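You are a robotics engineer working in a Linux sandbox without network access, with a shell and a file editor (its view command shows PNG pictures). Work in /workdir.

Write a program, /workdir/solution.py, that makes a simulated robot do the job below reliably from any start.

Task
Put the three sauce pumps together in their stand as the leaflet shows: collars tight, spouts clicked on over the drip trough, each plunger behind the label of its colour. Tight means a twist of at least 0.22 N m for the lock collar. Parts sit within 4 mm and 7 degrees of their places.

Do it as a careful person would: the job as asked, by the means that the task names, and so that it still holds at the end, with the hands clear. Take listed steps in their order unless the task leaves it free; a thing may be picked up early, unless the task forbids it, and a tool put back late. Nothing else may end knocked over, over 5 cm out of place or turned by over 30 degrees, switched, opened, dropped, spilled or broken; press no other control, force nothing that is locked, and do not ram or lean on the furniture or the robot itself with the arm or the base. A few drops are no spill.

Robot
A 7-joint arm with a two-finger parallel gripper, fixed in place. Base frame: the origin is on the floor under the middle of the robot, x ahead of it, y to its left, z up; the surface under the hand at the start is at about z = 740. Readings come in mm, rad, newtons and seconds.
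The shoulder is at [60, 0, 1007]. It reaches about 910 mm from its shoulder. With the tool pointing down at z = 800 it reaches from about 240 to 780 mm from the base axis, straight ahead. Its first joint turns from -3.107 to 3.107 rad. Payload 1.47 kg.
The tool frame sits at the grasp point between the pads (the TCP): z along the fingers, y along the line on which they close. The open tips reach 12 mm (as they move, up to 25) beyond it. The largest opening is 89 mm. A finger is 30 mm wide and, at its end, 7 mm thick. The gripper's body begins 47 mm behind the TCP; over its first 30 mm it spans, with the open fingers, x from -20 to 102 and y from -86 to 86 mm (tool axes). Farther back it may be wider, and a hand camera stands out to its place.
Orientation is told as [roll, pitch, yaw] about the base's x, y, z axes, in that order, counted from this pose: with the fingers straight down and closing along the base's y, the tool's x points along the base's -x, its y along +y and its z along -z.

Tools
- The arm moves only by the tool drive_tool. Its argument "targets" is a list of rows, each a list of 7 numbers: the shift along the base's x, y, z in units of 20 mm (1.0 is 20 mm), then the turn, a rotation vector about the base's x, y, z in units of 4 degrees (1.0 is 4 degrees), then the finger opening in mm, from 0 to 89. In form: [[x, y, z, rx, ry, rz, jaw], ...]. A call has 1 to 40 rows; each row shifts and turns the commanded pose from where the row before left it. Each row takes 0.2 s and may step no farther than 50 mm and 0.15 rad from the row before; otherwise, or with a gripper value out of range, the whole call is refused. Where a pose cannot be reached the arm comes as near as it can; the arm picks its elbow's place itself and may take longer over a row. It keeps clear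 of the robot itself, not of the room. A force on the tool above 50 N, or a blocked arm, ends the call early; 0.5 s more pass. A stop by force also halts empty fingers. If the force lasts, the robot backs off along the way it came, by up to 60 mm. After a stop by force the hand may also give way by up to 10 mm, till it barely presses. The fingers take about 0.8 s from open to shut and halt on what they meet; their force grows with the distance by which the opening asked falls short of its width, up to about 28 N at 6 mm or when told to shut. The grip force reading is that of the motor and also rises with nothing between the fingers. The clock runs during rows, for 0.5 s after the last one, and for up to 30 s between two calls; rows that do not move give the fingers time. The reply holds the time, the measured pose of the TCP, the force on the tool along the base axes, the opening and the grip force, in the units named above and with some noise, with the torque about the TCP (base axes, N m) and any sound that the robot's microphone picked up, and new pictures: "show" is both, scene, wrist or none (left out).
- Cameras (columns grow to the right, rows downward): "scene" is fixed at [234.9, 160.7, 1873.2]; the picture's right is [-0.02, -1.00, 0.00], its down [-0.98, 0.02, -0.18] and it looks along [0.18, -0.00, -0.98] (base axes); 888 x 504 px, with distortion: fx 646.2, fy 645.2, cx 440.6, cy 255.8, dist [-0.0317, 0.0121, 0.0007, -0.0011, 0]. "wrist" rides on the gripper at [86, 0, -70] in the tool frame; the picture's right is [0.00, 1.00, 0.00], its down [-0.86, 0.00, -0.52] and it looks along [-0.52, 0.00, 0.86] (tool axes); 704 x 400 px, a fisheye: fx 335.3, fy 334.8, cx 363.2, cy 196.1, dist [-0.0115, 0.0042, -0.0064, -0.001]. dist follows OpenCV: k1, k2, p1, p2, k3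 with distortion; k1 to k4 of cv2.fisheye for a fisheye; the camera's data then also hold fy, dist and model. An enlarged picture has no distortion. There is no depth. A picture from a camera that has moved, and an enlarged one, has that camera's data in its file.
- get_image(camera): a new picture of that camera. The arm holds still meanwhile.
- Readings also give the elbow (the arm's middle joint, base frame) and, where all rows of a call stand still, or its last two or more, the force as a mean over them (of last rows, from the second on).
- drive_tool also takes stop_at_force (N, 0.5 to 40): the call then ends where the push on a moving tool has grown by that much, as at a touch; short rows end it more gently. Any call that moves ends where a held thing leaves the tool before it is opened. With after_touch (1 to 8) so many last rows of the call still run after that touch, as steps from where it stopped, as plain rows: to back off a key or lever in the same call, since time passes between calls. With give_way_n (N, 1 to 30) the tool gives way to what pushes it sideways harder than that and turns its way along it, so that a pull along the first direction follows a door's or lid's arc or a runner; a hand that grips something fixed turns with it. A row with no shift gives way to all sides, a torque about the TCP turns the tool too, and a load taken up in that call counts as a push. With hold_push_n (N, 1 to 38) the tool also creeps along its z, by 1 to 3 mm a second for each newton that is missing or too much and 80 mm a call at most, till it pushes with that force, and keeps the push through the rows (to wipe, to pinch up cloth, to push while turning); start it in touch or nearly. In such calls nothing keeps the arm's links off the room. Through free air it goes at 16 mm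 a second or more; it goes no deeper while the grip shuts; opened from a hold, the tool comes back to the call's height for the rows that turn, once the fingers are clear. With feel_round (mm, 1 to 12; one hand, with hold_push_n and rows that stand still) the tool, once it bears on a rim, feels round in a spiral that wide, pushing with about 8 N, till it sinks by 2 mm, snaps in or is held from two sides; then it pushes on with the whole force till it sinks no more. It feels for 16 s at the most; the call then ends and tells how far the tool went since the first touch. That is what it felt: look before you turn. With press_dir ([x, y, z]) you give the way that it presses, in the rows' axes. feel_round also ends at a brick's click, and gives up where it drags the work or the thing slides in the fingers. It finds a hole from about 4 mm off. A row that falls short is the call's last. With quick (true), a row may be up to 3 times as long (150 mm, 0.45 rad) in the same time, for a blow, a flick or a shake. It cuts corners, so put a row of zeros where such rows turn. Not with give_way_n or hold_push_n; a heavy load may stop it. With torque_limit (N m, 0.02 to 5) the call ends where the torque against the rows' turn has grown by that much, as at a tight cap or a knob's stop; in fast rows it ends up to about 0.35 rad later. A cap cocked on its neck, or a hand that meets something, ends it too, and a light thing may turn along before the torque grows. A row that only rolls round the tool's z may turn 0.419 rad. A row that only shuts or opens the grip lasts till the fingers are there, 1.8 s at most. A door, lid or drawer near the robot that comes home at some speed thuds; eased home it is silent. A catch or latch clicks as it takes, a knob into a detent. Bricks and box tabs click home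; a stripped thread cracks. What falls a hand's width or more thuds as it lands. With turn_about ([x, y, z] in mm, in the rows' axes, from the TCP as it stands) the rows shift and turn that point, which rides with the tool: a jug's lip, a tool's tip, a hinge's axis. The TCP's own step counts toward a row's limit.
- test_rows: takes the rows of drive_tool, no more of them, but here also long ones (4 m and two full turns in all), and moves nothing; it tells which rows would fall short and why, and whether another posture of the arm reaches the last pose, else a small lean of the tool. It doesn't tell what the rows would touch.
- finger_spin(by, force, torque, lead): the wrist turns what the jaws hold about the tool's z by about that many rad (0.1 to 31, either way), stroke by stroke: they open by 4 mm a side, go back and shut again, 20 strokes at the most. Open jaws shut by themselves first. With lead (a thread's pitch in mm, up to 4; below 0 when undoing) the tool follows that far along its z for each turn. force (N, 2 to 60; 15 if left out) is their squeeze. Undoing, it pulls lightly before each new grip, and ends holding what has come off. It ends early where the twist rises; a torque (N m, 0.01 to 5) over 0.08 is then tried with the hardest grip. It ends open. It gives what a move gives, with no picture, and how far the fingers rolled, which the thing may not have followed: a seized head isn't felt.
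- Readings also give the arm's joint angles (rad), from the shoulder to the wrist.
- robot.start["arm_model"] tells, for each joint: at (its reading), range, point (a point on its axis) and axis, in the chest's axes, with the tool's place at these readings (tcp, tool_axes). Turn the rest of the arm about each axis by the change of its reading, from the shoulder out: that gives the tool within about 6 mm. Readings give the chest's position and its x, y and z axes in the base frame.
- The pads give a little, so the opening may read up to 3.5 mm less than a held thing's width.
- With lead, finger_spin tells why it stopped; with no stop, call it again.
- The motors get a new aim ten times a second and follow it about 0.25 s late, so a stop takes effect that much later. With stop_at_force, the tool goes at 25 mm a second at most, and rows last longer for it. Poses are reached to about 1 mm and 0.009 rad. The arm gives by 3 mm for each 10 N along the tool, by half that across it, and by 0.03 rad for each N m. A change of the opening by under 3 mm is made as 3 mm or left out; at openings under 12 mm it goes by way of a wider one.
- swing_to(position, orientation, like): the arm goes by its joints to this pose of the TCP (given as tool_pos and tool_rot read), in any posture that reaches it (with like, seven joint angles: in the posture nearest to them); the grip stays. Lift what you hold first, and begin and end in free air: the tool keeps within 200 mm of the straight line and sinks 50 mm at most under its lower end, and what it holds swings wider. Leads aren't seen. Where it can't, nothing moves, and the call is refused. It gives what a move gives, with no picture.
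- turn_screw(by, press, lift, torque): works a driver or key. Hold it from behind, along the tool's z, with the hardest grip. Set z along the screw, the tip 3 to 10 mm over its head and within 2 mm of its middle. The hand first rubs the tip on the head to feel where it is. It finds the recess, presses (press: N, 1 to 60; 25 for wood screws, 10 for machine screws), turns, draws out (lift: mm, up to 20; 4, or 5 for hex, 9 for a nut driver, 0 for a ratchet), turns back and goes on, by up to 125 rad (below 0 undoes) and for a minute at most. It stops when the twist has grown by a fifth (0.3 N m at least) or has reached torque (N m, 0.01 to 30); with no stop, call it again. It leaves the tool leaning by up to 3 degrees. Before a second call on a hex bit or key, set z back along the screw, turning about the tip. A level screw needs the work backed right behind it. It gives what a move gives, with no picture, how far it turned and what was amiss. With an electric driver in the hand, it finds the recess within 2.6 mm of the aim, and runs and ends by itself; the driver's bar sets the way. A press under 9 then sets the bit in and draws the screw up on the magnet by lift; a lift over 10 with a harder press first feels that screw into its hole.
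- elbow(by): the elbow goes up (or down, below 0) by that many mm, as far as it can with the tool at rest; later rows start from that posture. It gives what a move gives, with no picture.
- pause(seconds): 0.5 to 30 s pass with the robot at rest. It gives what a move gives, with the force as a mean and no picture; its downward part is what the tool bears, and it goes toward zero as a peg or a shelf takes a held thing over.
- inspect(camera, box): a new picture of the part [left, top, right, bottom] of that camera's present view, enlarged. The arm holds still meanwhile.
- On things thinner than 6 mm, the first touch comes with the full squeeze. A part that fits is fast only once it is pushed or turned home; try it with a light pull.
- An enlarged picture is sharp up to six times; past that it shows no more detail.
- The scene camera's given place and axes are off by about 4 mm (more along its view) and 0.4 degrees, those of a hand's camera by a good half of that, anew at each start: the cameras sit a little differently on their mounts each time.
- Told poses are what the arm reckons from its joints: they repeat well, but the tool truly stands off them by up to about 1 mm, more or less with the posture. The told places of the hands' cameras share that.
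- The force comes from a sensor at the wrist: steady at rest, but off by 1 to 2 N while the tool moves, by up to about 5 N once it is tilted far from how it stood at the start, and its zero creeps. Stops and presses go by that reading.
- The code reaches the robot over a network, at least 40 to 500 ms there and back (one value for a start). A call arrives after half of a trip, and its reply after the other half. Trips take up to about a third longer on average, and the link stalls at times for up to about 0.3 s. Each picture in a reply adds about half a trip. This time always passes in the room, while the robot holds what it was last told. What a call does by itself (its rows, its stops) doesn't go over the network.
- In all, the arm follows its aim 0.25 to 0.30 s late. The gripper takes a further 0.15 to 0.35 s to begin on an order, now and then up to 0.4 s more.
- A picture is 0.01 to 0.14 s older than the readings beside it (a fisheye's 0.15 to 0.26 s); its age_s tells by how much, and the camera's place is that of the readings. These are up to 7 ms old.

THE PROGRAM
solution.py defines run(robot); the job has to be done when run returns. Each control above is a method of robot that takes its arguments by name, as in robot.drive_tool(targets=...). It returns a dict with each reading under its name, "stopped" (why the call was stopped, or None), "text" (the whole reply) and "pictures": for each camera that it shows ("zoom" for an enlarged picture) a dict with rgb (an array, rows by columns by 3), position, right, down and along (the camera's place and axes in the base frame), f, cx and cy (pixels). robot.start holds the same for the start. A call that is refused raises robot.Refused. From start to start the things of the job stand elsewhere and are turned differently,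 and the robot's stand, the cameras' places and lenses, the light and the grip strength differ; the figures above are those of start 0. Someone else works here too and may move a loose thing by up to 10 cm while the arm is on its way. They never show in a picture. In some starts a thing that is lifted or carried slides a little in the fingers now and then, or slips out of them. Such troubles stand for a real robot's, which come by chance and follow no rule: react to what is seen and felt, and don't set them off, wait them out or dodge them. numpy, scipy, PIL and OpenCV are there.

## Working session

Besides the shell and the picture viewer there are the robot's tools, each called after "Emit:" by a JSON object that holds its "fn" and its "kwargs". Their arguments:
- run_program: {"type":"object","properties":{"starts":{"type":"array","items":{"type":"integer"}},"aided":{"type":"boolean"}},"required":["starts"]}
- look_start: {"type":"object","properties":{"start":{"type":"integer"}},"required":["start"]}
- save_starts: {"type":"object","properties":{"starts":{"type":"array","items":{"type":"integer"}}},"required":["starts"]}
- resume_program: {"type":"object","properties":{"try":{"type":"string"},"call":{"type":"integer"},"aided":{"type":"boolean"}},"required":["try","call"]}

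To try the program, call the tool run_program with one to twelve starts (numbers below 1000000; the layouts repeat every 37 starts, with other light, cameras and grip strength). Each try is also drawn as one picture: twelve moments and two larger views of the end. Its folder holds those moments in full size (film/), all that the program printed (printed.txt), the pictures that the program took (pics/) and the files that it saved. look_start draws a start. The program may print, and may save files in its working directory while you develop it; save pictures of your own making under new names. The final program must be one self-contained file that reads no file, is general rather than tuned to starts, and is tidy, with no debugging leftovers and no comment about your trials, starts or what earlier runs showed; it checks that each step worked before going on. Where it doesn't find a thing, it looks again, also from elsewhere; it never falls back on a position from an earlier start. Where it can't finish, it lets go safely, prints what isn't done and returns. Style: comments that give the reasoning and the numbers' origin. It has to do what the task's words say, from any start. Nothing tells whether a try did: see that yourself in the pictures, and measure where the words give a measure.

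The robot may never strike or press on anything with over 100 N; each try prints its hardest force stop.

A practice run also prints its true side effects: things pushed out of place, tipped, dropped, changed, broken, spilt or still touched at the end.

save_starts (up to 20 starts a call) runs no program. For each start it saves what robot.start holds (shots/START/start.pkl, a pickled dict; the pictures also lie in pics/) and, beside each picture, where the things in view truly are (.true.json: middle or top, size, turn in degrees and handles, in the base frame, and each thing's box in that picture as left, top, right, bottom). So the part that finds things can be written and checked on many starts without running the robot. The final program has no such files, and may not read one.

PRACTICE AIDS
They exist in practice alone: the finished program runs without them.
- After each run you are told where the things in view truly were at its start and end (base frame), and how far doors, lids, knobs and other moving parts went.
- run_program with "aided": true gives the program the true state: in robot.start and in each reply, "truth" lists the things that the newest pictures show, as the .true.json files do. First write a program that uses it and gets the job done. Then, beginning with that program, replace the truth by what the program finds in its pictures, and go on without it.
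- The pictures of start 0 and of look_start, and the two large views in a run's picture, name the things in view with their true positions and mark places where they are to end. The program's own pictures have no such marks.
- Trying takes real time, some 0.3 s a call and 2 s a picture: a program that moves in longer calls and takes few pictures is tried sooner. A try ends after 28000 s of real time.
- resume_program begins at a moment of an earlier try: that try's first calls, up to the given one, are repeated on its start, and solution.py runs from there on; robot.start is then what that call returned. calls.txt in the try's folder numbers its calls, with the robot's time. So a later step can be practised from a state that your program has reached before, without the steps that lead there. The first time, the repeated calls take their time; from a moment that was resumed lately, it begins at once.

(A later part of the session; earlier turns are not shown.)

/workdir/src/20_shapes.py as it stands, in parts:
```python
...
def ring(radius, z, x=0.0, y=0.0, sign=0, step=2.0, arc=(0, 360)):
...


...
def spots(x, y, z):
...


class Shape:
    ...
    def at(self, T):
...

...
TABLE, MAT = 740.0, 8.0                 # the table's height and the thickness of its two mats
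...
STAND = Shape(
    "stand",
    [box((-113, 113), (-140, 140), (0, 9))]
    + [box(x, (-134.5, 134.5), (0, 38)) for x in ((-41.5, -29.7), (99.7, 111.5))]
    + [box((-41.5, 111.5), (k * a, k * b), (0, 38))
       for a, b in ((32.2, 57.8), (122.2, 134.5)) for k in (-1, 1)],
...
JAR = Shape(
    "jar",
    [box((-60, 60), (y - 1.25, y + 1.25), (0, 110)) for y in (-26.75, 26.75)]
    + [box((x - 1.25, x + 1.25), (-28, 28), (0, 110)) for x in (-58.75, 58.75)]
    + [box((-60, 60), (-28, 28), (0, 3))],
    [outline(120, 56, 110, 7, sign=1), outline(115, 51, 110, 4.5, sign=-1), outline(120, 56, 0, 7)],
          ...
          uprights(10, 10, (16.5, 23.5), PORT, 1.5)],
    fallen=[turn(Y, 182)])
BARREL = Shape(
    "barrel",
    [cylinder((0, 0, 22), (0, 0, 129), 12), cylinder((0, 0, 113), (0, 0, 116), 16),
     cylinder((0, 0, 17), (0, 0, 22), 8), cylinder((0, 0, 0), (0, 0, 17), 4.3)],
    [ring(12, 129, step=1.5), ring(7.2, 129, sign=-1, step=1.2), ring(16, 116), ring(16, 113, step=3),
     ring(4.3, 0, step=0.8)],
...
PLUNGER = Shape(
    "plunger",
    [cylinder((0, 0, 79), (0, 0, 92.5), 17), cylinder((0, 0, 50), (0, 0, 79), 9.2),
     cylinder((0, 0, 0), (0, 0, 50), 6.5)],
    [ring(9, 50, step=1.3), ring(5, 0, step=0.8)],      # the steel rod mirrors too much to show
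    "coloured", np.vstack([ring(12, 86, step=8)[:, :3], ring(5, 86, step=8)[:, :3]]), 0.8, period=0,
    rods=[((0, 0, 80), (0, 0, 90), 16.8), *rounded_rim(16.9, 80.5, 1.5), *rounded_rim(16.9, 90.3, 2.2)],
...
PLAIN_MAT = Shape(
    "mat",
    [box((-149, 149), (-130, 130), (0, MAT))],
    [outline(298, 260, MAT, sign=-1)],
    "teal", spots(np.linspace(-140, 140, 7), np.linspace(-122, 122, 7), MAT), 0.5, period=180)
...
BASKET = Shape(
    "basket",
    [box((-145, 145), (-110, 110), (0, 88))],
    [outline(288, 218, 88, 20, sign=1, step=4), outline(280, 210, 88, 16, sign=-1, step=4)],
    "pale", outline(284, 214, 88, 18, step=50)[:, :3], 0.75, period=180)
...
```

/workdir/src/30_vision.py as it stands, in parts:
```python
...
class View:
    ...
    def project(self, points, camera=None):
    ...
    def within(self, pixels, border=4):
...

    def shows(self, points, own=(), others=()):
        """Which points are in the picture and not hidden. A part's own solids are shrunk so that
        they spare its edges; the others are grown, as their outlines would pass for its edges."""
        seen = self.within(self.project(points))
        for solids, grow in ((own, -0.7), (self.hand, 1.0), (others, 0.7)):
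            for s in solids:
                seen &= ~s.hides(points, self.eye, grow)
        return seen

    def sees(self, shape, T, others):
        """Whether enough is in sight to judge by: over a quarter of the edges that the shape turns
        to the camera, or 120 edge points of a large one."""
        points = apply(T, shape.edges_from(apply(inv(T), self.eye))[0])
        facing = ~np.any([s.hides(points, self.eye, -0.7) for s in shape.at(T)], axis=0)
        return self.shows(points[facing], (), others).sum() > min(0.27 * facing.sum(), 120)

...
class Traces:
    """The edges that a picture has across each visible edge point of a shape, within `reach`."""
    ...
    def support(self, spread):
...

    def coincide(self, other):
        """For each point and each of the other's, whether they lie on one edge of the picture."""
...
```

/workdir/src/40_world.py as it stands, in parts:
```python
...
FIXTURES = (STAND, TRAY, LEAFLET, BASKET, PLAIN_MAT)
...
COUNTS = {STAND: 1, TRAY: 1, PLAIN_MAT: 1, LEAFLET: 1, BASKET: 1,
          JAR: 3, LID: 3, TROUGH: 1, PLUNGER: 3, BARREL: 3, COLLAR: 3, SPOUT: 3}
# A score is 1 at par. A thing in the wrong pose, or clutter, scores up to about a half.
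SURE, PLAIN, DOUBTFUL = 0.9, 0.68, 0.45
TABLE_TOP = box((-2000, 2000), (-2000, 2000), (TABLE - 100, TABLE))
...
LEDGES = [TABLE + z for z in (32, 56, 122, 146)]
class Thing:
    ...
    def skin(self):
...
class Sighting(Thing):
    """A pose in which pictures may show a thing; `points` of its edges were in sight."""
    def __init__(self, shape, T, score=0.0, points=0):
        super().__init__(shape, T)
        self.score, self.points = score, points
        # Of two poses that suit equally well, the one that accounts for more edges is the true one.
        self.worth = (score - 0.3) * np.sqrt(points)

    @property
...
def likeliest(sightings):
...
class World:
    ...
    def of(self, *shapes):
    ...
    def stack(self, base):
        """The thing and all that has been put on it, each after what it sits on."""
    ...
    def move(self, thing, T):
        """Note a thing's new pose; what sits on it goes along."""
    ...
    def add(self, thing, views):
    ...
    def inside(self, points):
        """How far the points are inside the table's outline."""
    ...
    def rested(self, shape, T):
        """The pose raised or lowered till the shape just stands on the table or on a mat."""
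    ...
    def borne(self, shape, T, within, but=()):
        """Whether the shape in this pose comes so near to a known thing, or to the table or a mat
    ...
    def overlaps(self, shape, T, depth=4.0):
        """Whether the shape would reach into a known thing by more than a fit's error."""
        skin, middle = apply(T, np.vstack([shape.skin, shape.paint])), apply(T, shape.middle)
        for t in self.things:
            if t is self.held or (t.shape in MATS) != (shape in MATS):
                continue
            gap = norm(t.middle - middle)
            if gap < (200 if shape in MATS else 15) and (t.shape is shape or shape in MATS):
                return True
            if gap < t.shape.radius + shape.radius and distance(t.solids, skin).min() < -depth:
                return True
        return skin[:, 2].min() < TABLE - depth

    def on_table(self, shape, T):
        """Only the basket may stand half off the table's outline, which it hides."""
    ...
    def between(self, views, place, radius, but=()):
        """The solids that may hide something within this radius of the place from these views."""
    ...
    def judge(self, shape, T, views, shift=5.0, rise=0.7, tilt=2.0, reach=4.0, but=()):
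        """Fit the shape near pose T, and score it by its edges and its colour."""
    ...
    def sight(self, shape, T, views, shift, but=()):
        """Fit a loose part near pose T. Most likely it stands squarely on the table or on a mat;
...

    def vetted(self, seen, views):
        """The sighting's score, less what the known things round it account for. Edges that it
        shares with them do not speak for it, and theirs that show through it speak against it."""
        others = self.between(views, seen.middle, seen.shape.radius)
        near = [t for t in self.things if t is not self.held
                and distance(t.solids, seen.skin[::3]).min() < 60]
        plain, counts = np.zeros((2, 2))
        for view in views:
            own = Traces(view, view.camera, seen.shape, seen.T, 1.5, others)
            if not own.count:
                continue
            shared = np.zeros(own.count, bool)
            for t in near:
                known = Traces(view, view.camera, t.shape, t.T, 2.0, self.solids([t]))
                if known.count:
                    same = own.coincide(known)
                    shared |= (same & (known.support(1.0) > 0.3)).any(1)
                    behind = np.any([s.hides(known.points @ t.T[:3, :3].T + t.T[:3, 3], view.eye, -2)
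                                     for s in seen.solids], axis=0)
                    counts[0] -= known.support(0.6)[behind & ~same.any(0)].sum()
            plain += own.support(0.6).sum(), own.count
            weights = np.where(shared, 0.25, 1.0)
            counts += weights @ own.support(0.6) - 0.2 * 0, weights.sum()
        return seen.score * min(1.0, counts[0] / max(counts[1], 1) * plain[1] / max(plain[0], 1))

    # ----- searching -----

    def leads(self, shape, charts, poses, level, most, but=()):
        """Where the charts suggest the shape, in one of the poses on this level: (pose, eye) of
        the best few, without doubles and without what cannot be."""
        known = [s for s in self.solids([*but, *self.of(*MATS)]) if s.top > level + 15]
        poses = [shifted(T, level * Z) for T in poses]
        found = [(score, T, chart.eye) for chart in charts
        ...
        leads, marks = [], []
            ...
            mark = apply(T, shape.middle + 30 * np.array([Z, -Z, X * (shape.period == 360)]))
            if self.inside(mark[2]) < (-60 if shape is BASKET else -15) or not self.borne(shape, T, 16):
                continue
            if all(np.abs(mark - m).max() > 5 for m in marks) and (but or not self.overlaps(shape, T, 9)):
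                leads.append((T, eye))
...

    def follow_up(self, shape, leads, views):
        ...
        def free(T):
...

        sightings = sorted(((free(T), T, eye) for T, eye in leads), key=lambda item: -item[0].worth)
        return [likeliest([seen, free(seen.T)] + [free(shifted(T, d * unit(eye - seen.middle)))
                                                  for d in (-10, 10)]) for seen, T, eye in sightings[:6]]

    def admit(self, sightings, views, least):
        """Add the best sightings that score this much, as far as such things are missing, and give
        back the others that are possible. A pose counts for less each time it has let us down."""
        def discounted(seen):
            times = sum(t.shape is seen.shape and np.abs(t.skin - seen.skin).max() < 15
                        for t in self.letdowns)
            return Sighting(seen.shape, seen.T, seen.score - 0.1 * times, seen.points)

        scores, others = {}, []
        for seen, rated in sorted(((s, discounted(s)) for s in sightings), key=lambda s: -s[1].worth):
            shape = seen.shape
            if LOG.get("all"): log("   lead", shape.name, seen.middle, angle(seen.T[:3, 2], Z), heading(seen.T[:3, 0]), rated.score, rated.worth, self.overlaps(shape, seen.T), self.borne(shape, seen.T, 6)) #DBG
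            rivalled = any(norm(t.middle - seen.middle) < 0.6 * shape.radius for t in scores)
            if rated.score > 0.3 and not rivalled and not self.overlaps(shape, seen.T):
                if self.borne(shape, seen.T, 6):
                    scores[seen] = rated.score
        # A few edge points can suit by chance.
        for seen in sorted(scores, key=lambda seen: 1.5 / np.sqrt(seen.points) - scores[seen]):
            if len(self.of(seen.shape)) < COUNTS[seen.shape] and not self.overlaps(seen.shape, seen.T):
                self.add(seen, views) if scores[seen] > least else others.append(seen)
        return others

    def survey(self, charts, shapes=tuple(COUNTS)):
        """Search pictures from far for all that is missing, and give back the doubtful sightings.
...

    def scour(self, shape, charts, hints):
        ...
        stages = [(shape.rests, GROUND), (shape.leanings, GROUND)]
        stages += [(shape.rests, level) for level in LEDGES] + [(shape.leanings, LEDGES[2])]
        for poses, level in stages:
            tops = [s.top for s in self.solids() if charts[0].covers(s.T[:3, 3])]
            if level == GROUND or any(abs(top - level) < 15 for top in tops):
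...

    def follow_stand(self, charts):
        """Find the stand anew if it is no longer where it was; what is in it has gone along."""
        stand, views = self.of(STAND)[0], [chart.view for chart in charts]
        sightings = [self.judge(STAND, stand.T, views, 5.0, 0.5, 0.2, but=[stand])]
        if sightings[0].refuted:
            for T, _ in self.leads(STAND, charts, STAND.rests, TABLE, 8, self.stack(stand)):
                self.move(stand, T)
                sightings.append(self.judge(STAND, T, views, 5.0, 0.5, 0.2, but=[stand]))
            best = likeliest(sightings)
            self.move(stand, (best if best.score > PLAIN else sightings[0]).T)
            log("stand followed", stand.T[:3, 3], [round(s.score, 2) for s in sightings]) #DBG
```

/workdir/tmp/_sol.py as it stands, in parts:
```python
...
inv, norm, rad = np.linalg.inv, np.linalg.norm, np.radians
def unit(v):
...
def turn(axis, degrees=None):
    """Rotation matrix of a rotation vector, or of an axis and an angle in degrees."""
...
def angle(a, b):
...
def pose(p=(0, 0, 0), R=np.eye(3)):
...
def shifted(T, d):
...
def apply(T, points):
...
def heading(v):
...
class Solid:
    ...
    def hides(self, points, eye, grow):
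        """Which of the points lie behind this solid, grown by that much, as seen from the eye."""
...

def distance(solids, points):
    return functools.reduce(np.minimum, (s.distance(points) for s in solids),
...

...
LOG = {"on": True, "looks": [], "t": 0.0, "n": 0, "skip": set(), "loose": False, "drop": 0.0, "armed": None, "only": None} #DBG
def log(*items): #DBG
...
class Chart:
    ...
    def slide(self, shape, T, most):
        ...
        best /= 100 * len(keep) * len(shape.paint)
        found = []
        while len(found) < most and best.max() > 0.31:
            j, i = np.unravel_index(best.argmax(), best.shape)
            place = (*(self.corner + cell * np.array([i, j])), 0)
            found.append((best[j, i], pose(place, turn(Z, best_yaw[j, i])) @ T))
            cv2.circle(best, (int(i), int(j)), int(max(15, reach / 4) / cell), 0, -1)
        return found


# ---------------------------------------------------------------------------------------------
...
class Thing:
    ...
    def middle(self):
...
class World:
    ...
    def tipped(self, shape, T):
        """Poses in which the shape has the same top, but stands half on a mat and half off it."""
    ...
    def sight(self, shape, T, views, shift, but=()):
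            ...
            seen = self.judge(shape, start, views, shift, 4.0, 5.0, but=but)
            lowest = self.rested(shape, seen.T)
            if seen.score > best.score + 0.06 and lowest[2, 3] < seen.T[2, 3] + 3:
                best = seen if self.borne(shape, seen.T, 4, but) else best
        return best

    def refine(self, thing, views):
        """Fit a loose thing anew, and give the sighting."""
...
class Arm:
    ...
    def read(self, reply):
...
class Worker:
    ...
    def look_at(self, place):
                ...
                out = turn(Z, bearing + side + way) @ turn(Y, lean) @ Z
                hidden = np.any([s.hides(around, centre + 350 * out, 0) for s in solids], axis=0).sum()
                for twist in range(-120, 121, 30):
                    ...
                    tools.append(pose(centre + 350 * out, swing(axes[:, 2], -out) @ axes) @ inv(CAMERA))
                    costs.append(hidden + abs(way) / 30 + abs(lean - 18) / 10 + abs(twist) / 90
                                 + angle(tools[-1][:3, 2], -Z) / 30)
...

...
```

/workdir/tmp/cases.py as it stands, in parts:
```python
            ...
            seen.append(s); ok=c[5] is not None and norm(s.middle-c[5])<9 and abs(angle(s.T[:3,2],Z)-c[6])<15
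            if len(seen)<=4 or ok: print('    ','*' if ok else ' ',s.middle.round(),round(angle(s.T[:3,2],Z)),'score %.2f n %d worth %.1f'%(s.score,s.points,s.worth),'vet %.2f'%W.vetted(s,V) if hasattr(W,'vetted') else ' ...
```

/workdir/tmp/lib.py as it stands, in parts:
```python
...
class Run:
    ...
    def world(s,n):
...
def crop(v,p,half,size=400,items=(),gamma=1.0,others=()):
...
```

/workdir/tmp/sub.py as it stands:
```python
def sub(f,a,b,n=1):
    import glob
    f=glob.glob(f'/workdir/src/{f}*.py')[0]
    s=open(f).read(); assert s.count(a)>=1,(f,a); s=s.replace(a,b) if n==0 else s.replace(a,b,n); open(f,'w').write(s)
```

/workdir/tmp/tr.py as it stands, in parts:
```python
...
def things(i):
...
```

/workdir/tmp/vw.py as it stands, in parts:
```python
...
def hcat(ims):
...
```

```bash
cd /workdir && python3 - <<'E'
import sys; sys.path.insert(0,'tmp')
from sub import sub
s=open('src/40_world.py').read()
a=s.index('    def vetted(self'); b=s.index('    # ----- searching -----')
s=s[:a]+'''    def vetted(self, seen, views):
        """The sighting, less what the known things round it account for: edges that it shares with
        them hardly speak for it, and those of theirs that show through it speak against it. It
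        also counts for less each time that this pose has let us down."""
        others = self.between(views, seen.middle, seen.shape.radius)
        near = [t for t in self.things
                if t is not self.held and distance(t.solids, seen.skin[::3]).min() < 60]
        supports, weights, against = [np.ones(1)], [np.ones(1)], 0.0
        for view in views:
            own = Traces(view, view.camera, seen.shape, seen.T, 1.5, others)
            if own.count:
                supports.append(own.support(0.6))
                weights.append(np.ones(own.count))
            for t in near if own.count else ():
                known = Traces(view, view.camera, t.shape, t.T, 2.0, self.solids([t]))
                if known.count:
                    same = own.coincide(known)
                    weights[-1][(same & (known.support(1.0) > 0.3)).any(1)] = 0.25
                    behind = hidden(seen.solids, apply(t.T, known.points), view.eye, -2)
                    against += known.support(0.6)[behind & ~same.any(0)].sum()
        supports, weights = np.concatenate(supports), np.concatenate(weights)
        share = (weights @ supports - against) / weights.sum() / supports.mean()
        times = sum(t.shape is seen.shape and np.abs(t.skin - seen.skin).max() < 15
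                    for t in self.letdowns)
        return Sighting(seen.shape, seen.T, seen.score * min(share, 1) - 0.1 * times, seen.points)

'''+s[b:]
a=s.index('    def admit(self'); b=s.index('    def survey(self')
s=s[:a]+'''    def admit(self, sightings, views, least):
        """Add the best sightings that score this much, as far as such things are missing, and give
        back the others that are possible."""
        rated = {seen: seen if seen.shape in FIXTURES else self.vetted(seen, views)
                 for seen in sightings if seen.score > 0.3 and self.on_table(seen.shape, seen.T)
                 and not self.overlaps(seen.shape, seen.T) and self.borne(seen.shape, seen.T, 6)}
        rivals, others = [], []
        for seen in sorted(rated, key=lambda seen: -rated[seen].worth):
            if LOG.get("all"): log("   lead", seen.shape.name, seen.middle, angle(seen.T[:3, 2], Z), heading(seen.T[:3, 0]), seen.score, rated[seen].score, rated[seen].worth) #DBG
            if all(norm(t.middle - seen.middle) > 0.6 * seen.shape.radius for t in rivals):
                rivals.append(seen)
        # A few edge points can suit by chance, the more so the larger the thing they are taken for.
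        for seen in sorted(rivals, key=lambda s: s.shape.radius / 40 / s.points ** 0.5 - rated[s].score):
            if len(self.of(seen.shape)) < COUNTS[seen.shape] and not self.overlaps(seen.shape, seen.T):
                if rated[seen].score > least:
                    self.add(seen, views)
                elif rated[seen].score > 0.3:
                    seen.worth = rated[seen].worth
                    others.append(seen)
        return others

'''+s[b:]
open('src/40_world.py','w').write(s)
sub('40_','''        self.worth = (score - 0.3) * np.sqrt(points)
''','''        # Upside down, most parts show just their outline, which suits an upright one too.
        self.worth = (score - 0.3) * np.sqrt(points) * (1.0 if T[2, 2] > 0.9 else 0.85)
''')
sub('40_','''        return skin[:, 2].min() < TABLE - depth
''','''        return shape not in FIXTURES and self.rested(shape, T)[2, 3] > T[2, 3] + depth
''')
sub('40_','''            if self.inside(mark[2]) < (-60 if shape is BASKET else -15) or not self.borne(shape, T, 16):
''','''            if not self.on_table(shape, T) or not self.borne(shape, T, 16):
''')
sub('40_','''        return [likeliest([seen, free(seen.T)] + [free(shifted(T, d * unit(eye - seen.middle)))
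                                                  for d in (-10, 10)]) for seen, T, eye in sightings[:6]]
''','''        found = []
        for seen, T, eye in sightings[:6]:
            tries = [free(shifted(T, d * unit(eye - seen.middle))) for d in (-10, 10)]
            seen = likeliest([seen, free(seen.T), *tries])
            found.append(seen)
            if seen.score > DOUBTFUL and self.rested(shape, seen.T)[2, 3] > seen.T[2, 3] - 10:
                found.append(self.sight(shape, seen.T, views, 4.0))
        return found
''')
sub('40_','SURE, PLAIN, DOUBTFUL = 0.9, 0.68, 0.45','SURE, PLAIN, DOUBTFUL = 0.85, 0.68, 0.45')
sub('10_','''def distance(solids, points):''','''def hidden(solids, points, eye, grow):
    return functools.reduce(np.logical_or, (s.hides(points, eye, grow) for s in solids),
                            np.zeros(len(points), bool))


def distance(solids, points):''')
sub('30_','''        seen = self.within(self.project(points))
        for solids, grow in ((own, -0.7), (self.hand, 1.0), (others, 0.7)):
            for s in solids:
                seen &= ~s.hides(points, self.eye, grow)
        return seen''','''        seen = self.within(self.project(points))
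        for solids, grow in ((own, -0.7), (self.hand, 1.0), (others, 0.7)):
            seen &= ~hidden(solids, points, self.eye, grow)
        return seen''')
sub('30_','''~np.any([s.hides(points, self.eye, -0.7) for s in shape.at(T)], axis=0)''','''~hidden(shape.at(T), points, self.eye, -0.7)''')
sub('35_','''~np.any(
            [s.hides(points, above, -0.7) for s in shape.at(T)], axis=0)''','''~hidden(shape.at(T), points, above, -0.7)''')
sub('60_','''                hidden = np.any([s.hides(around, centre + 350 * out, 0) for s in solids], axis=0).sum()''','''                unseen = hidden(solids, around, centre + 350 * out, 0).sum()''')
sub('60_','costs.append(hidden + ','costs.append(unseen + ')
sub('20_','    fallen=[turn(Y, 182)])','    fallen=[turn(Y, 182), turn(X, 90), turn(X, -90)])')
E
sed -i "s/'vet %.2f'%W.vetted(s,V)/'vet %.2f'%W.vetted(s,V).score/" tmp/cases.py
(python3 tmp/cases.py 0 2 3 4 5 > tmp/o1 &  python3 tmp/cases.py 1 6 7 8 9 10 > tmp/o2; wait; cat tmp/o1 tmp/o2)
```

```text
0 014_start76 lid 109s none true (246, 493, 808) 90
       [249. 490. 796.] 92 score 0.84 n 359 worth 8.7 vet 0.41 True True
       [246. 487. 792.] 94 score 0.81 n 348 worth 8.2 vet 0.56 True True
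       [241. 475. 808.] 92 score 0.66 n 437 worth 6.3 vet 0.47 False True
       [250. 488. 833.] 94 score 0.63 n 460 worth 6.0 vet 0.36 False True
2 014_start80 spout 4s FOUND ([484.0, 154.0, 762.0], 28) true (484, 154, 762) 28
     * [484. 154. 762.] 28 score 0.86 n 535 worth 10.9 vet 0.86 False True
       [481. 153. 775.] 10 score 0.61 n 520 worth 7.0 vet 0.60 False True
       [482. 152. 775.] 7 score 0.60 n 527 worth 6.9 vet 0.59 False True
       [488. 160. 775.] 6 score 0.56 n 516 worth 5.8 vet 0.56 False True
3 014_start96 drip trough 14s FOUND ([622.0, 115.0, 757.0], 1) true (622, 113, 758) 0
     * [622. 115. 757.] 1 score 0.94 n 783 worth 17.9 vet 0.93 False True
       [622. 114. 757.] 180 score 1.07 n 572 worth 15.6 vet 1.06 False True
       [669. -39. 783.] 89 score 0.87 n 420 worth 10.0 vet 0.87 True True
       [674. -34. 783.] 89 score 0.88 n 414 worth 10.0 vet 0.88 True True
4 014_start96 plunger 44s none true (557, 179, 758) 82
     * [556. 180. 760.] 82 score 0.68 n 281 worth 5.3 vet 0.67 False True
     * [555. 180. 757.] 83 score 0.68 n 244 worth 5.1 vet 0.68 True True
     * [556. 181. 760.] 82 score 0.65 n 288 worth 5.1 vet 0.65 False True
     * [556. 178. 764.] 90 score 0.63 n 293 worth 4.9 vet 0.61 False True
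     * [559. 181. 758.] 75 score 0.63 n 256 worth 4.4 vet 0.63 True True
     * [557. 179. 756.] 76 score 0.60 n 271 worth 4.3 vet 0.60 True True
     * [556. 177. 760.] 82 score 0.58 n 282 worth 4.0 vet 0.58 False True
     * [561. 186. 758.] 88 score 0.51 n 268 worth 2.9 vet 0.51 True True
5 014_start96 plunger 29s FOUND ([557.0, 181.0, 759.0], 82) true (557, 179, 758) 82
     * [556. 181. 752.] 82 score 0.82 n 234 worth 6.8 vet 0.82 True True
     * [557. 182. 754.] 72 score 0.74 n 231 worth 5.6 vet 0.74 True True
     * [557. 181. 759.] 82 score 0.69 n 278 worth 5.5 vet 0.69 False True
     * [557. 180. 760.] 82 score 0.67 n 287 worth 5.4 vet 0.67 False True
1 014_start76 lid 111s FOUND ([71.0, 405.0, 774.0], 86) true (246, 493, 808) 90
       [251. 489. 794.] 92 score 0.92 n 261 worth 8.5 vet 0.75 True True
       [226. 422. 777.] 176 score 0.70 n 608 worth 8.4 vet -0.06 True True
       [256. 493. 815.] 92 score 0.81 n 369 worth 8.3 vet 0.65 False True
       [261. 501. 789.] 91 score 0.84 n 282 worth 7.7 vet 0.64 True True
     * [249. 491. 804.] 85 score 0.71 n 448 worth 7.4 vet 0.47 True True
6 014_start90 jar 50s none true None 0
       [336. 479. 786.] 96 score 0.85 n 578 worth 11.2 vet -1.30 True True
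       [372. 449. 787.] 92 score 0.78 n 698 worth 10.7 vet -1.13 True True
       [354. 465. 786.] 95 score 0.79 n 612 worth 10.2 vet -0.71 True True
       [347. 463. 805.] 136 score 0.73 n 705 worth 9.6 vet -1.70 False True
7 014_start85 drip trough 26s none true None 0
       [ 92. 323. 830.] 138 score 0.42 n 729 worth 2.8 vet 0.42 False True
       [ 35. 382. 871.] 114 score 0.42 n 613 worth 2.6 vet 0.35 False False
       [ 75. 331. 802.] 153 score 0.38 n 557 worth 1.7 vet 0.26 False True
       [142. 278. 859.] 67 score 0.36 n 891 worth 1.4 vet 0.36 False True
8 014_start85 plunger 27s FOUND ([556.0, 191.0, 760.0], 82) true (559, 192, 760) 82
     * [556. 194. 752.] 84 score 0.86 n 262 worth 7.7 vet 0.86 True True
     * [557. 194. 753.] 79 score 0.88 n 246 worth 7.7 vet 0.88 True True
     * [556. 193. 754.] 75 score 0.81 n 269 worth 7.1 vet 0.81 True True
     * [556. 191. 760.] 82 score 0.75 n 333 worth 7.0 vet 0.75 False True
     * [558. 191. 767.] 87 score 0.74 n 353 worth 7.0 vet 0.74 False True
     * [556. 191. 761.] 82 score 0.75 n 333 worth 6.9 vet 0.75 False True
     * [554. 191. 754.] 73 score 0.79 n 273 worth 6.9 vet 0.79 True True
     * [557. 193. 760.] 82 score 0.74 n 332 worth 6.7 vet 0.74 False True
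9 014_start96 jar 3s FOUND ([134.0, 753.0, 799.0], 6) true (135, 751, 801) 6
     * [134. 753. 799.] 6 score 1.12 n 1046 worth 26.4 vet 1.10 False True
       [134. 753. 799.] 174 score 1.07 n 657 worth 16.8 vet 1.03 False True
       [132. 750. 806.] 94 score 0.89 n 605 worth 12.3 vet 0.78 False True
       [132. 750. 806.] 87 score 0.85 n 634 worth 11.8 vet 0.75 False True
10 014_start90 barrel 2s FOUND ([777.0, 333.0, 754.0], 87) true (777, 331, 754) 87
     * [777. 333. 754.] 87 score 0.97 n 748 worth 15.5 vet 0.97 False True
       [767. 319. 754.] 88 score 0.66 n 756 worth 8.5 vet 0.66 False True
       [727. 537. 756.] 103 score 0.65 n 416 worth 6.1 vet 0.65 True True
       [729. 535. 754.] 88 score 0.43 n 591 worth 2.7 vet 0.43 False True
```

```bash
cd /workdir && python3 - <<'E'
import sys; sys.path.insert(0,'tmp')
from sub import sub
sub('20_','    fallen=[turn(Y, 182), turn(X, 90), turn(X, -90)])','    fallen=[turn(Y, 182)])')
sub('20_','ring(5, 86, step=8)[:, :3]]), 0.8, period=0','ring(5, 86, step=8)[:, :3]]), 0.72, period=0')
sub('40_','''        stages += [(shape.rests, level) for level in LEDGES] + [(shape.leanings, LEDGES[2])]
''','''        stages += [(shape.rests, level) for level in LEDGES]
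        stages += [(shape.leanings, level) for level in LEDGES[::2]]
''')
s=open('src/40_world.py').read()
a=s.index('    def follow_stand(self')
s=s[:a]+'''    def follow_stand(self, charts):
        """Find the stand anew if it is no longer where it was; what is in it has gone along. False
        if the pictures speak against its place and show no other."""
        stand, views = self.of(STAND)[0], [chart.view for chart in charts]
        before = stand.T
        sightings = [self.judge(STAND, before, views, 5.0, 0.5, 0.2, but=[stand])]
        if not sightings[0].refuted:
            return True
        for T, _ in self.leads(STAND, charts, STAND.rests, TABLE, 8, self.stack(stand)):
            self.move(stand, T)
            sightings.append(self.judge(STAND, T, views, 5.0, 0.5, 0.2, but=[stand]))
        best = likeliest(sightings)
        self.move(stand, best.T if best.score > PLAIN else before)
        log("stand followed", stand.T[:3, 3], [round(s.score, 2) for s in sightings]) #DBG
        return best.score > PLAIN
'''
open('src/40_world.py','w').write(s)
E
(python3 tmp/d2.py 014_start{76,79,80,85,86} 012_start{1,16,19} 013_start{37,40,41} > tmp/o1 &  python3 tmp/d2.py 014_start{90,93,96,101,107} 012_start{22,3,4} 013_start{56,59,83} > tmp/o2; wait; cat tmp/o1 tmp/o2 | cut -c1-330)
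```

```text
014_start76 53s 6 [] {} [] [('leaf', [511, 655]), ('bask', [873, 194]), ('mat', [74, 697])] [1.19, 1.06, 1.1, 1.13, 0.98, 0.74, 1.05, 1.08, 0.85, 1.02, 0.76, 1.86]
014_start79 35s 5 [] {} [] [('mat', [98, 563]), ('leaf', [506, 538]), ('bask', [912, 86])] [1.24, 1.22, 0.55, 1.15, 1.11, 1.15, 0.89, 1.01, 1.07, 0.86, 1.01, 0.75]
014_start80 30s 4 [] {} [] [('leaf', [549, 525]), ('bask', [946, 53]), ('mat', [135, 522])] [1.15, 0.89, 1.1, 1.1, 1.0, 0.82, 0.91, 1.12, 0.79, 0.98, 0.75, 0.86]
014_start85 26s 3 [] {} ['lid [-0.  1.  5.] -0', 'yellow plunger [-2.  1.  7.] 0', 'brown plunger [-440.  707.   26.] 0'] [('mat', [69, 612]), ('leaf', [484, 610]), ('bask', [876, 126])] [1.17, 0.99, 0.51, 0.95, 1.18, 0.82, 0.83, 1.08, 0.81, 0.78, 0.99, 0.71]
014_start86 44s 6 [] {} [] [('mat', [426, 432]), ('leaf', [722, 149]), ('bask', [657, -484])] [1.23, 1.01, 0.62, 1.08, 1.09, 1.01, 0.81, 1.0, 1.1, 0.88, 0.98, 0.72]
012_start1 47s 6 [] {} ['jar [2. 5. 0.] 0'] [('mat', [139, 528]), ('leaf', [552, 540]), ('bask', [946, 53])] [1.29, 1.27, 0.74, 1.17, 1.04, 0.79, 1.07, 1.1, 1.06, 0.88, 1.03, 0.75]
012_start16 49s 6 [('barrel', 0)] {} [] [('mat', [137, 609]), ('leaf', [564, 593]), ('bask', [946, 122])] [1.24, 1.09, 0.86, 0.97, 1.01, 1.04, 0.89, 1.05, 1.1, 0.88, 1.05, 0.76]
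012_start19 62s 6 [('barrel', 0), ('barrel', 1)] {} ['lid [-1.  1.  6.] -0'] [('leaf', [500, 588]), ('bask', [910, 89]), ('mat', [101, 560])] [1.23, 1.12, 0.92, 1.02, 1.01, 0.89, 1.07, 1.12, 0.96, 1.02, 0.8, 1.2]
013_start37 58s 7 [] {} ['lid [-1. -2.  7.] 0', 'spout [-0. -2.  5.] 1'] [('mat', [472, 437]), ('leaf', [776, 103]), ('bask', [704, -485])] [1.12, 1.01, 0.95, 1.07, 1.17, 0.94, 0.8, 1.02, 1.1, 0.83, 0.96, 0.7]
013_start40 34s 4 [('red plunger', 0)] {} [] [('leaf', [520, 556]), ('bask', [909, 90]), ('mat', [116, 589])] [1.12, 0.99, 1.05, 1.16, 0.84, 0.73, 0.97, 0.96, 0.76, 0.94, 0.73, 1.47]
013_start41 48s 7 [] {} [] [('mat', [208, 608]), ('leaf', [559, 666]), ('bask', [-102, 715])] [1.27, 1.22, 0.77, 0.89, 1.05, 0.95, 0.97, 1.11, 0.95, 1.04, 0.69, 0.46]
014_start90 48s 4 [('barrel', 0), ('jar', 2)] {} ['jar [ 1. -5. 10.] 0'] [('mat', [140, 612]), ('leaf', [566, 597]), ('bask', [946, 125])] [1.18, 1.09, 0.68, 1.13, 1.15, 1.1, 0.86, 1.01, 1.09, 0.8, 1.0, 0.71]
014_start93 37s 4 [('barrel', 0), ('barrel', 1)] {} [] [('leaf', [546, 548]), ('bask', [910, 88]), ('mat', [102, 558])] [1.22, 1.02, 0.97, 1.1, 1.06, 0.82, 1.01, 0.98, 0.96, 1.01, 0.74, 1.37]
014_start96 36s 4 [('jar', 0)] {} [] [('mat', [94, 555]), ('leaf', [507, 569]), ('bask', [910, 90])] [1.05, 1.05, 0.64, 1.08, 1.17, 1.01, 0.77, 0.95, 1.01, 0.8, 0.93, 0.71]
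014_start101 33s 4 [] {'basket': 0} ['lid [ 0. -1.  6.] 0'] [('mat', [177, 582]), ('leaf', [611, 545])] [1.17, 0.98, 0.55, 1.12, 1.07, 0.77, 0.94, 1.06, 0.84, 1.0, 0.75]
014_start107 42s 4 [('brown plunger', 0)] {} [] [('leaf', [550, 603]), ('bask', [945, 123]), ('mat', [154, 607])] [1.15, 0.98, 1.14, 1.08, 0.99, 0.89, 1.0, 1.2, 0.84, 1.01, 0.8, 1.54]
012_start22 58s 6 [('jar', 0)] {} ['jar [4. 3. 2.] 0', 'lid [-1.  2.  6.] 0'] [('mat', [94, 556]), ('leaf', [504, 568]), ('bask', [910, 89])] [1.3, 1.17, 0.73, 0.96, 1.01, 1.08, 0.92, 1.06, 1.09, 0.88, 0.99, 0.8]
012_start3 52s 6 [('red plunger', 0)] {} ['lid [1. 2. 7.] 0'] [('leaf', [520, 558]), ('bask', [910, 89]), ('mat', [117, 591])] [1.22, 1.07, 1.12, 1.09, 1.01, 0.85, 1.03, 1.04, 0.86, 1.01, 0.75, 1.58]
012_start4 50s 6 [] {} ['lid [ 1. -1.  6.] -0'] [('mat', [209, 610]), ('leaf', [561, 668]), ('bask', [1018, 122])] [0.95, 1.19, 0.72, 0.91, 1.2, 1.07, 0.76, 1.0, 0.99, 0.85, 0.99, 0.74]
013_start56 49s 4 [('barrel', 0), ('barrel', 1)] {} ['lid [ 65. -63.   1.] -0'] [('leaf', [547, 548]), ('bask', [911, 88]), ('mat', [102, 556])] [1.23, 0.94, 0.91, 1.12, 0.96, 0.8, 0.99, 1.04, 0.93, 1.01, 0.74, 1.14]
013_start59 38s 4 [('jar', 0)] {} ['jar [3. 6. 2.] 0'] [('mat', [94, 555]), ('leaf', [505, 570]), ('bask', [910, 90])] [1.15, 1.03, 0.62, 1.17, 1.04, 1.18, 0.93, 1.01, 1.08, 0.87, 1.01, 0.73]
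013_start83 54s 7 [] {} [] [('mat', [430, 283]), ('leaf', [723, -59]), ('bask', [656, -633])] [1.24, 0.99, 0.56, 1.1, 1.1, 1.17, 0.97, 0.95, 1.12, 0.95, 0.89, 0.77]
```

```bash
cd /workdir && (python3 tmp/d2.py 014_start90 | grep -E "jar" > tmp/o1 &  python3 tmp/d2.py 014_start85 | grep -E "plunger|basket" > tmp/o2; wait; cat tmp/o1 tmp/o2 | cut -c1-200); python3 - <<'E'
import sys; sys.path.insert(0,'tmp')
from tr import things
for i in (16,22,11,1,15):
    print(i,[(t['centre'],t['yaw'],t['tilt']) for t in things(i) if 'jar' in t['name']])
E
```

```text
[0 p0]    lead jar [266.2, 604.9, 802.3] 0.12 62.56 1.14 1.11 20.45
[0 p0]    lead jar [191.2, 667.5, 802.4] 0.21 45.13 1.1 1.06 19.16
[0 p0]    lead jar [271.0, 613.7, 802.6] 0.12 62.56 0.68 0.65 8.76
[0 p0]    lead jar [212.0, 807.8, 802.5] 0.71 53.25 0.66 0.62 8.33
[0 p0]    lead jar [784.4, 38.1, 795.0] 0.21 134.88 0.51 0.44 3.75
[0 p0]    lead jar [762.9, 59.3, 795.1] 1.17 134.86 0.45 0.39 2.49
[0 p0]    lead jar [241.2, 410.2, 795.2] 0.07 138.65 0.41 0.41 2.45
[0 p0]    lead jar [288.7, 592.8, 802.8] 0.56 62.61 0.37 0.27 -0.78
[0 p0]    lead jar [389.5, 429.2, 794.9] 0.76 49.28 0.4 -0.2 -13.27
[0 p0] found jar [266.2, 604.9, 802.3] 0.12 1.14
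[0 p0] found jar [191.2, 667.5, 802.4] 0.21 1.1
[0 p0]    lead jar [207.2, 795.7, 810.1] 87.28 -157.3 0.59 0.56 5.4
[0 p0]    lead jar [387.7, 425.0, 794.1] 179.8 49.1 0.86 -1.14 -22.58
[0 p0]    lead jar [329.1, 477.7, 794.3] 179.85 49.15 0.8 -1.58 -31.56
[0 p0] found jar [207.2, 795.7, 810.1] 87.28 0.59
014_start90 42s 4 [('barrel', 0), ('jar', 2)] {} ['jar [ 1. -5. 10.] 0'] [('mat', [140, 612]), ('leaf', [566, 597]), ('bask', [946, 125])] [1.18, 1.09, 0.68, 1.13, 1.15, 1.1, 0.86, 1.01, 1.09, 0.8, 1.
[0 p0]    lead basket [875.9, 125.9, 785.1] 0.27 45.04 1.18 1.18 14.06
[0 p0]    lead basket [875.8, 76.0, 784.0] 0.09 134.98 0.78 0.78 8.14
[0 p0]    lead basket [535.2, 30.5, 783.6] 0.22 44.91 0.47 0.47 3.47
[0 p0]    lead basket [497.6, -4.3, 783.8] 0.01 43.0 0.41 0.41 2.12
[0 p0] found basket [875.9, 125.9, 785.1] 0.27 1.18
[0 p0]    lead plunger [523.2, 251.4, 801.4] 0.98 -0.29 1.22 1.18 11.88
[0 p0]    lead plunger [480.6, 294.7, 794.4] 0.47 0.13 1.2 1.08 10.38
[0 p0]    lead plunger [119.0, 897.0, 786.3] 0.12 -0.09 0.81 0.81 2.98
[0 p0]    lead plunger [25.5, 893.1, 786.6] 5.35 0.91 0.58 0.58 2.79
[0 p0]    lead plunger [46.9, 869.3, 787.8] 9.78 0.0 0.54 0.54 2.48
[0 p0]    lead plunger [81.0, 880.5, 786.8] 4.26 -1.11 0.54 0.54 1.74
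[0 p0]    lead plunger [52.0, 856.8, 786.3] 0.09 -0.39 0.44 0.44 1.39
[0 p0]    lead plunger [84.7, 871.4, 786.3] 4.68 0.76 0.5 0.5 1.31
[0 p0]    lead plunger [67.2, 853.2, 789.4] 2.91 0.33 0.45 0.44 1.23
[0 p0]    lead plunger [68.8, 895.6, 786.2] 0.39 -0.21 0.42 0.42 1.15
[0 p0]    lead plunger [511.0, 252.6, 794.3] 0.07 1.78 0.4 0.35 0.64
[0 p0]    lead plunger [508.0, 236.2, 794.1] 0.31 0.63 0.37 0.35 0.56
[0 p0] found yellow plunger [523.2, 251.4, 801.4] 0.98 1.22
[0 p0] found red plunger [480.6, 294.7, 794.4] 0.47 1.2
[0 p0] found brown plunger [119.0, 897.0, 786.3] 0.12 0.81
014_start85 27s 3 [] {} ['lid [-0.  1.  5.] -0', 'yellow plunger [-2.  1.  7.] 0', 'brown plunger [-440.  707.   26.] 0'] [('mat', [69, 612]), ('leaf', [484, 610]), ('bask', [876, 126])] [1.17, 0.99, 
16 [([206.0, 801.0, 800.0], -37.0, 5), ([191.0, 665.0, 803.0], -45.0, 0), ([266.0, 603.0, 803.0], -27.0, 0)]
22 [([135.0, 751.0, 801.0], 85.0, 6), ([145.0, 609.0, 803.0], -44.0, 0), ([208.0, 548.0, 803.0], -44.0, 0)]
11 [([105.0, 802.0, 802.0], 160.0, 6), ([120.0, 665.0, 803.0], -45.0, 0), ([182.0, 602.0, 803.0], -45.0, 0)]
1 [([186.0, 703.0, 802.0], 123.0, 7), ([190.0, 582.0, 803.0], -43.0, 0), ([268.0, 556.0, 803.0], 133.0, 0)]
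15 [([102.0, 794.0, 801.0], -59.0, 6), ([110.0, 662.0, 803.0], -42.0, 0), ([175.0, 603.0, 803.0], -42.0, 0)]
```

```bash
cd /workdir && python3 - <<'E'
import sys; sys.path.insert(0,'tmp')
from sub import sub
sub('40_','''            span = np.ptp(skin @ out)
            if -5 < beyond[k] < span / 2 + 15:
                R = turn(np.cross(Z, out) * 0.9 * MAT / span)
''','''            half = np.ptp(skin @ out) / 2
            if -5 < beyond[k] < half + 15:
                R = turn(np.cross(Z, out) * MAT / np.clip(beyond[k] + half - 8, 45, 2 * half + 20))
''')
E
cat > tmp/e1.py <<'E'
from lib import *
S.LOG['on']=False
ims=[]
for run,n,p,yaw in (('014_start90',4,(212,807.8),53.25),('014_start96',4,(140,760),175)):
    R=Run(run); W=R.world(n+4); V=[R.view(i,R.looks[n+4]['fix']) for i in range(1,n+1)]
    W.things=[t for t in W.things if not(t.shape is JAR and norm(t.middle[:2]-p)>0 and norm(t.middle[:2]-p)<50)]
    print([(t.T[:2,3],heading(t.T[:3,0])) for t in W.of(PLAIN_MAT)])
    T=W.rested(JAR,pose((*p,748),turn(Z,yaw)))
    for st in W.tipped(JAR,T):
        s=W.judge(JAR,st,V,5,4,5); print(apply(st,JAR.middle),angle(st[:3,2],Z),'->',s.score,s.middle,angle(s.T[:3,2],Z),W.rested(JAR,s.T)[2,3]-s.T[2,3],W.borne(JAR,s.T,4))
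        ims+=[crop(v,s.middle,110,400,[(JAR,s.T),(PLAIN_MAT,W.of(PLAIN_MAT)[0].T)]) for v in V if v.sees(JAR,s.T,[])][:2]
    s=W.sight(JAR,T,V,5); print(s.score,s.middle)
cv2.imwrite('tmp/a.png',hcat(ims))
E
python3 tmp/e1.py
```

```text
[(array([139.99, 611.55]), np.float64(44.962379740130196))]
[208.77 804.57 800.08] 4.763881760297087 -> 1.1617996065024958 [206.26 807.14 795.5 ] 4.540036524469733 4.6444542765375445 True
0.6601189968763754 [212.07 807.78 802.56]
[(array([ 94.59, 555.5 ]), np.float64(46.07531052316744))]
[136.26 756.12 800.57] 5.628071265141266 -> 1.057997589810994 [134.04 755.81 796.63] 5.638698385183782 4.168000556973425 True
0.6779262996837868 [139.47 757.98 802.28]
```

View /workdir/tmp/a.png

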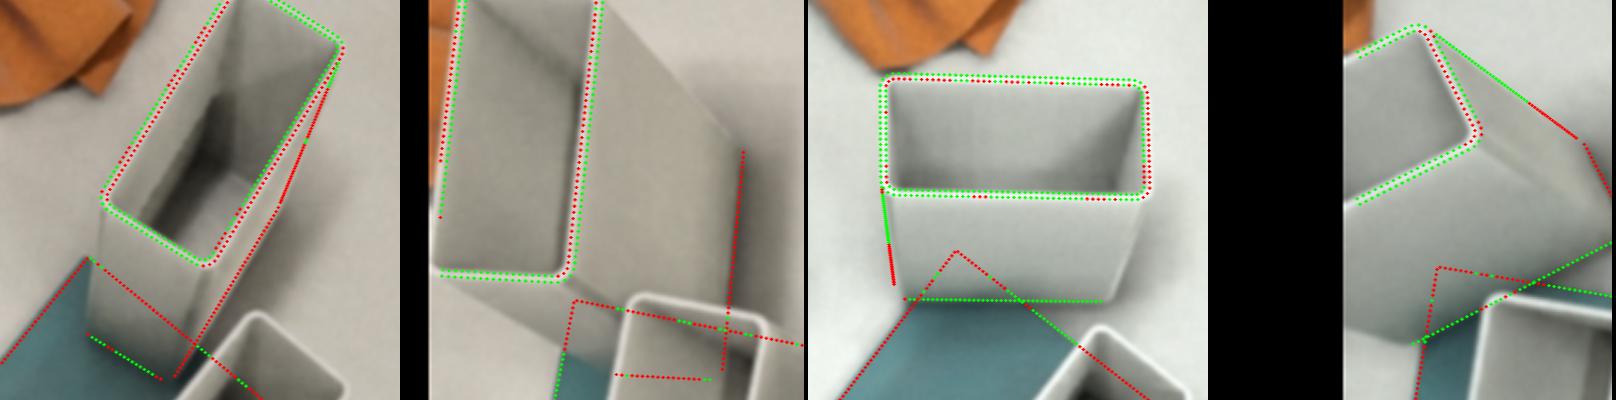

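```bash
cd /workdir && python3 - <<'E'
import sys; sys.path.insert(0,'tmp')
from sub import sub
sub('40_','''            lowest = self.rested(shape, seen.T)
            if seen.score > best.score + 0.06 and lowest[2, 3] < seen.T[2, 3] + 3:
                best = seen if self.borne(shape, seen.T, 4, but) else best
''','''            lowest = self.rested(shape, seen.T)
            if lowest[2, 3] > seen.T[2, 3] + 2 and seen.score > best.score + 0.06:
                seen = self.judge(shape, lowest, views, shift, 0.5, 3.0, but=but)
            if seen.score > best.score + 0.06 and self.borne(shape, seen.T, 4, but):
                best = seen
''')
sub('40_','''        return Sighting(seen.shape, seen.T, seen.score * min(share, 1) - 0.1 * times, seen.points)
''','''        # A barrel or a plunger cannot stand on its tip without something round it.
        if seen.shape in (BARREL, PLUNGER) and seen.T[2, 2] > 0.7:
            times += 2 * (distance(self.solids(), apply(seen.T, spots(0, 0, [25, 50, 80]))).min() > 35)
        return Sighting(seen.shape, seen.T, seen.score * min(share, 1) - 0.1 * times, seen.points)
''')
E
(python3 tmp/d2.py 014_start{85,90} 012_start1 > tmp/o1 &  python3 tmp/d2.py 014_start96 012_start22 013_start59 > tmp/o2; wait; cat tmp/o1 tmp/o2 | cut -c1-330)
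```

```text
014_start85 28s 3 [('barrel', 0)] {} ['lid [-0.  1.  5.] -0', 'yellow plunger [-2.  1.  7.] 0', 'brown plunger [-445.  705.   29.] 0'] [('mat', [69, 612]), ('leaf', [484, 610]), ('bask', [876, 126])] [1.17, 0.99, 0.51, 0.95, 1.18, 1.1, 0.83, 1.08, 0.85, 0.92, 0.99, 0.71]
014_start90 34s 4 [('barrel', 0), ('barrel', 1)] {} ['jar [-0.  6. -0.] 0'] [('mat', [140, 612]), ('leaf', [566, 597]), ('bask', [946, 125])] [1.18, 1.09, 0.68, 1.13, 1.15, 1.07, 0.86, 1.01, 1.09, 0.89, 1.0, 0.76]
012_start1 46s 6 [] {} [] [('mat', [139, 528]), ('leaf', [552, 540]), ('bask', [946, 53])] [1.29, 1.27, 0.74, 1.17, 1.04, 1.14, 1.07, 1.1, 1.06, 0.88, 1.03, 0.81]
014_start96 39s 4 [('barrel', 0)] {} [] [('mat', [94, 555]), ('leaf', [507, 569]), ('bask', [910, 90])] [1.05, 1.05, 0.64, 1.08, 1.17, 1.01, 0.77, 0.95, 1.01, 0.82, 0.93, 0.71]
012_start22 50s 6 [] {} ['lid [-1.  2.  6.] 0'] [('mat', [94, 556]), ('leaf', [504, 568]), ('bask', [910, 89])] [1.3, 1.17, 0.73, 0.96, 1.01, 1.08, 0.92, 1.06, 1.09, 0.88, 0.99, 0.8]
013_start59 33s 4 [('barrel', 0)] {} ['jar [-3.  5. -1.] 0'] [('mat', [94, 555]), ('leaf', [505, 570]), ('bask', [910, 90])] [1.15, 1.03, 0.62, 1.17, 1.04, 1.1, 0.93, 1.01, 1.08, 0.92, 1.01, 0.79]
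```

```bash
cd /workdir && (python3 tmp/d2.py 014_start96 | grep -E "barrel" > tmp/o1 &  python3 tmp/d2.py 014_start85 | grep -E "found.*plunger|barrel|lead plunger \[1" > tmp/o2; wait; cat tmp/o1 tmp/o2 | cut -c1-160)
```

```text
[0 p0]    lead barrel [598.2, 254.1, 812.6] 0.21 0.0 0.9 0.89 14.1
[0 p0]    lead barrel [744.0, 167.4, 804.3] 0.4 0.01 0.82 0.82 11.62
[0 p0]    lead barrel [707.3, 254.6, 804.1] 0.27 0.0 0.8 0.6 6.59
[0 p0]    lead barrel [497.7, 18.9, 812.5] 0.77 -0.0 0.45 0.43 1.7
[0 p0]    lead barrel [466.9, 69.0, 814.3] 3.96 -0.03 0.39 0.37 1.53
[0 p0]    lead barrel [419.2, 153.6, 812.6] 7.25 0.26 0.36 0.35 1.04
[0 p0]    lead barrel [430.1, 103.9, 812.5] 0.18 0.01 0.33 0.31 0.19
[0 p0] found barrel [598.2, 254.1, 812.6] 0.21 0.9
[0 p0] found barrel [744.0, 167.4, 804.3] 0.4 0.82
[0 p0]    lead barrel [707.3, 254.6, 804.1] 0.27 0.0 0.8 0.6 6.59
[0 p0]    lead barrel [781.6, -10.6, 753.9] 87.56 134.61 0.53 0.53 4.68
[0 p0]    lead barrel [225.1, 547.8, 761.9] 87.7 -134.6 0.69 0.67 3.7
[0 p0]    lead barrel [635.7, -81.0, 753.8] 87.37 -134.66 0.5 0.5 3.67
[0 p0]    lead barrel [211.6, 560.8, 761.7] 87.68 -133.65 0.56 0.53 3.14
[0 p0]    lead barrel [603.8, -114.1, 753.8] 87.59 45.88 0.42 0.42 2.37
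[0 p0]    lead barrel [692.8, -24.8, 753.8] 87.64 -135.92 0.42 0.42 2.3
[0 p0]    lead barrel [154.5, 460.3, 762.0] 87.52 -47.65 0.52 0.41 1.73
[0 p0]    lead barrel [-88.8, 822.7, 753.9] 87.41 12.73 0.34 0.34 0.56
[0 p0] found barrel [707.3, 254.6, 804.1] 0.27 0.8
014_start96 34s 4 [('barrel', 0)] {} [] [('mat', [94, 555]), ('leaf', [507, 569]), ('bask', [910, 90])] [1.05, 1.05, 0.64, 1.08, 1.17, 1.01, 0.77, 0.95, 1.01, 0
[0 p0]    lead plunger [114.8, 898.8, 788.2] 6.4 0.01 0.85 0.85 3.18
[0 p0] found yellow plunger [523.2, 251.4, 801.4] 0.98 1.22
[0 p0] found red plunger [480.6, 294.7, 794.4] 0.47 1.2
[0 p0] found brown plunger [114.8, 898.8, 788.2] 6.4 0.85
[0 p0]    lead barrel [562.5, 289.1, 812.7] 0.05 -0.0 0.94 0.91 11.88
[0 p0]    lead barrel [518.9, 332.9, 812.5] 0.19 0.0 0.92 0.89 11.47
[0 p0]    lead barrel [703.7, 258.2, 804.4] 0.2 0.0 0.78 0.58 4.22
[0 p0]    lead barrel [386.8, 180.2, 812.1] 2.79 0.04 0.49 0.49 3.46
[0 p0]    lead barrel [693.7, 84.8, 803.3] 2.85 -0.04 0.55 0.5 3.15
[0 p0]    lead barrel [457.7, 113.2, 812.6] 5.46 -0.04 0.46 0.46 2.17
[0 p0]    lead barrel [423.3, 148.8, 812.5] 0.07 -0.0 0.37 0.37 1.1
[0 p0]    lead barrel [534.9, 186.4, 812.3] 0.09 0.02 0.33 0.32 0.37
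[0 p0]    lead barrel [504.1, 344.0, 812.5] 0.11 -0.0 0.33 0.27 -0.55
[0 p0]    lead barrel [546.7, 302.4, 812.7] 0.36 -0.01 0.3 0.26 -0.78
[0 p0] found barrel [562.5, 289.1, 812.7] 0.05 0.94
[0 p0] found barrel [518.9, 332.9, 812.5] 0.19 0.92
[0 p0]    lead barrel [703.7, 258.2, 804.4] 0.2 0.0 0.78 0.58 4.22
[0 p0]    lead barrel [693.7, 84.8, 803.3] 2.85 -0.04 0.55 0.5 3.15
[0 p0]    lead barrel [42.5, 357.5, 753.8] 87.63 134.62 0.55 0.55 4.21
[0 p0]    lead barrel [171.9, 608.1, 762.0] 87.6 -134.21 0.54 0.53 3.16
[0 p0]    lead barrel [-121.6, 841.6, 753.8] 87.58 25.1 0.43 0.43 1.8
[0 p0]    lead barrel [465.1, 270.8, 761.7] 87.62 129.38 0.37 0.34 0.78
[0 p0]    lead barrel [497.0, 316.1, 761.9] 87.71 141.31 0.34 0.32 0.35
[0 p0] found barrel [703.7, 258.2, 804.4] 0.2 0.78
014_start85 28s 3 [('barrel', 0)] {} ['lid [-0.  1.  5.] -0', 'yellow plunger [-2.  1.  7.] 0', 'brown plunger [-445.  705.   29.] 0'] [('mat', [69, 612]), ('le
```

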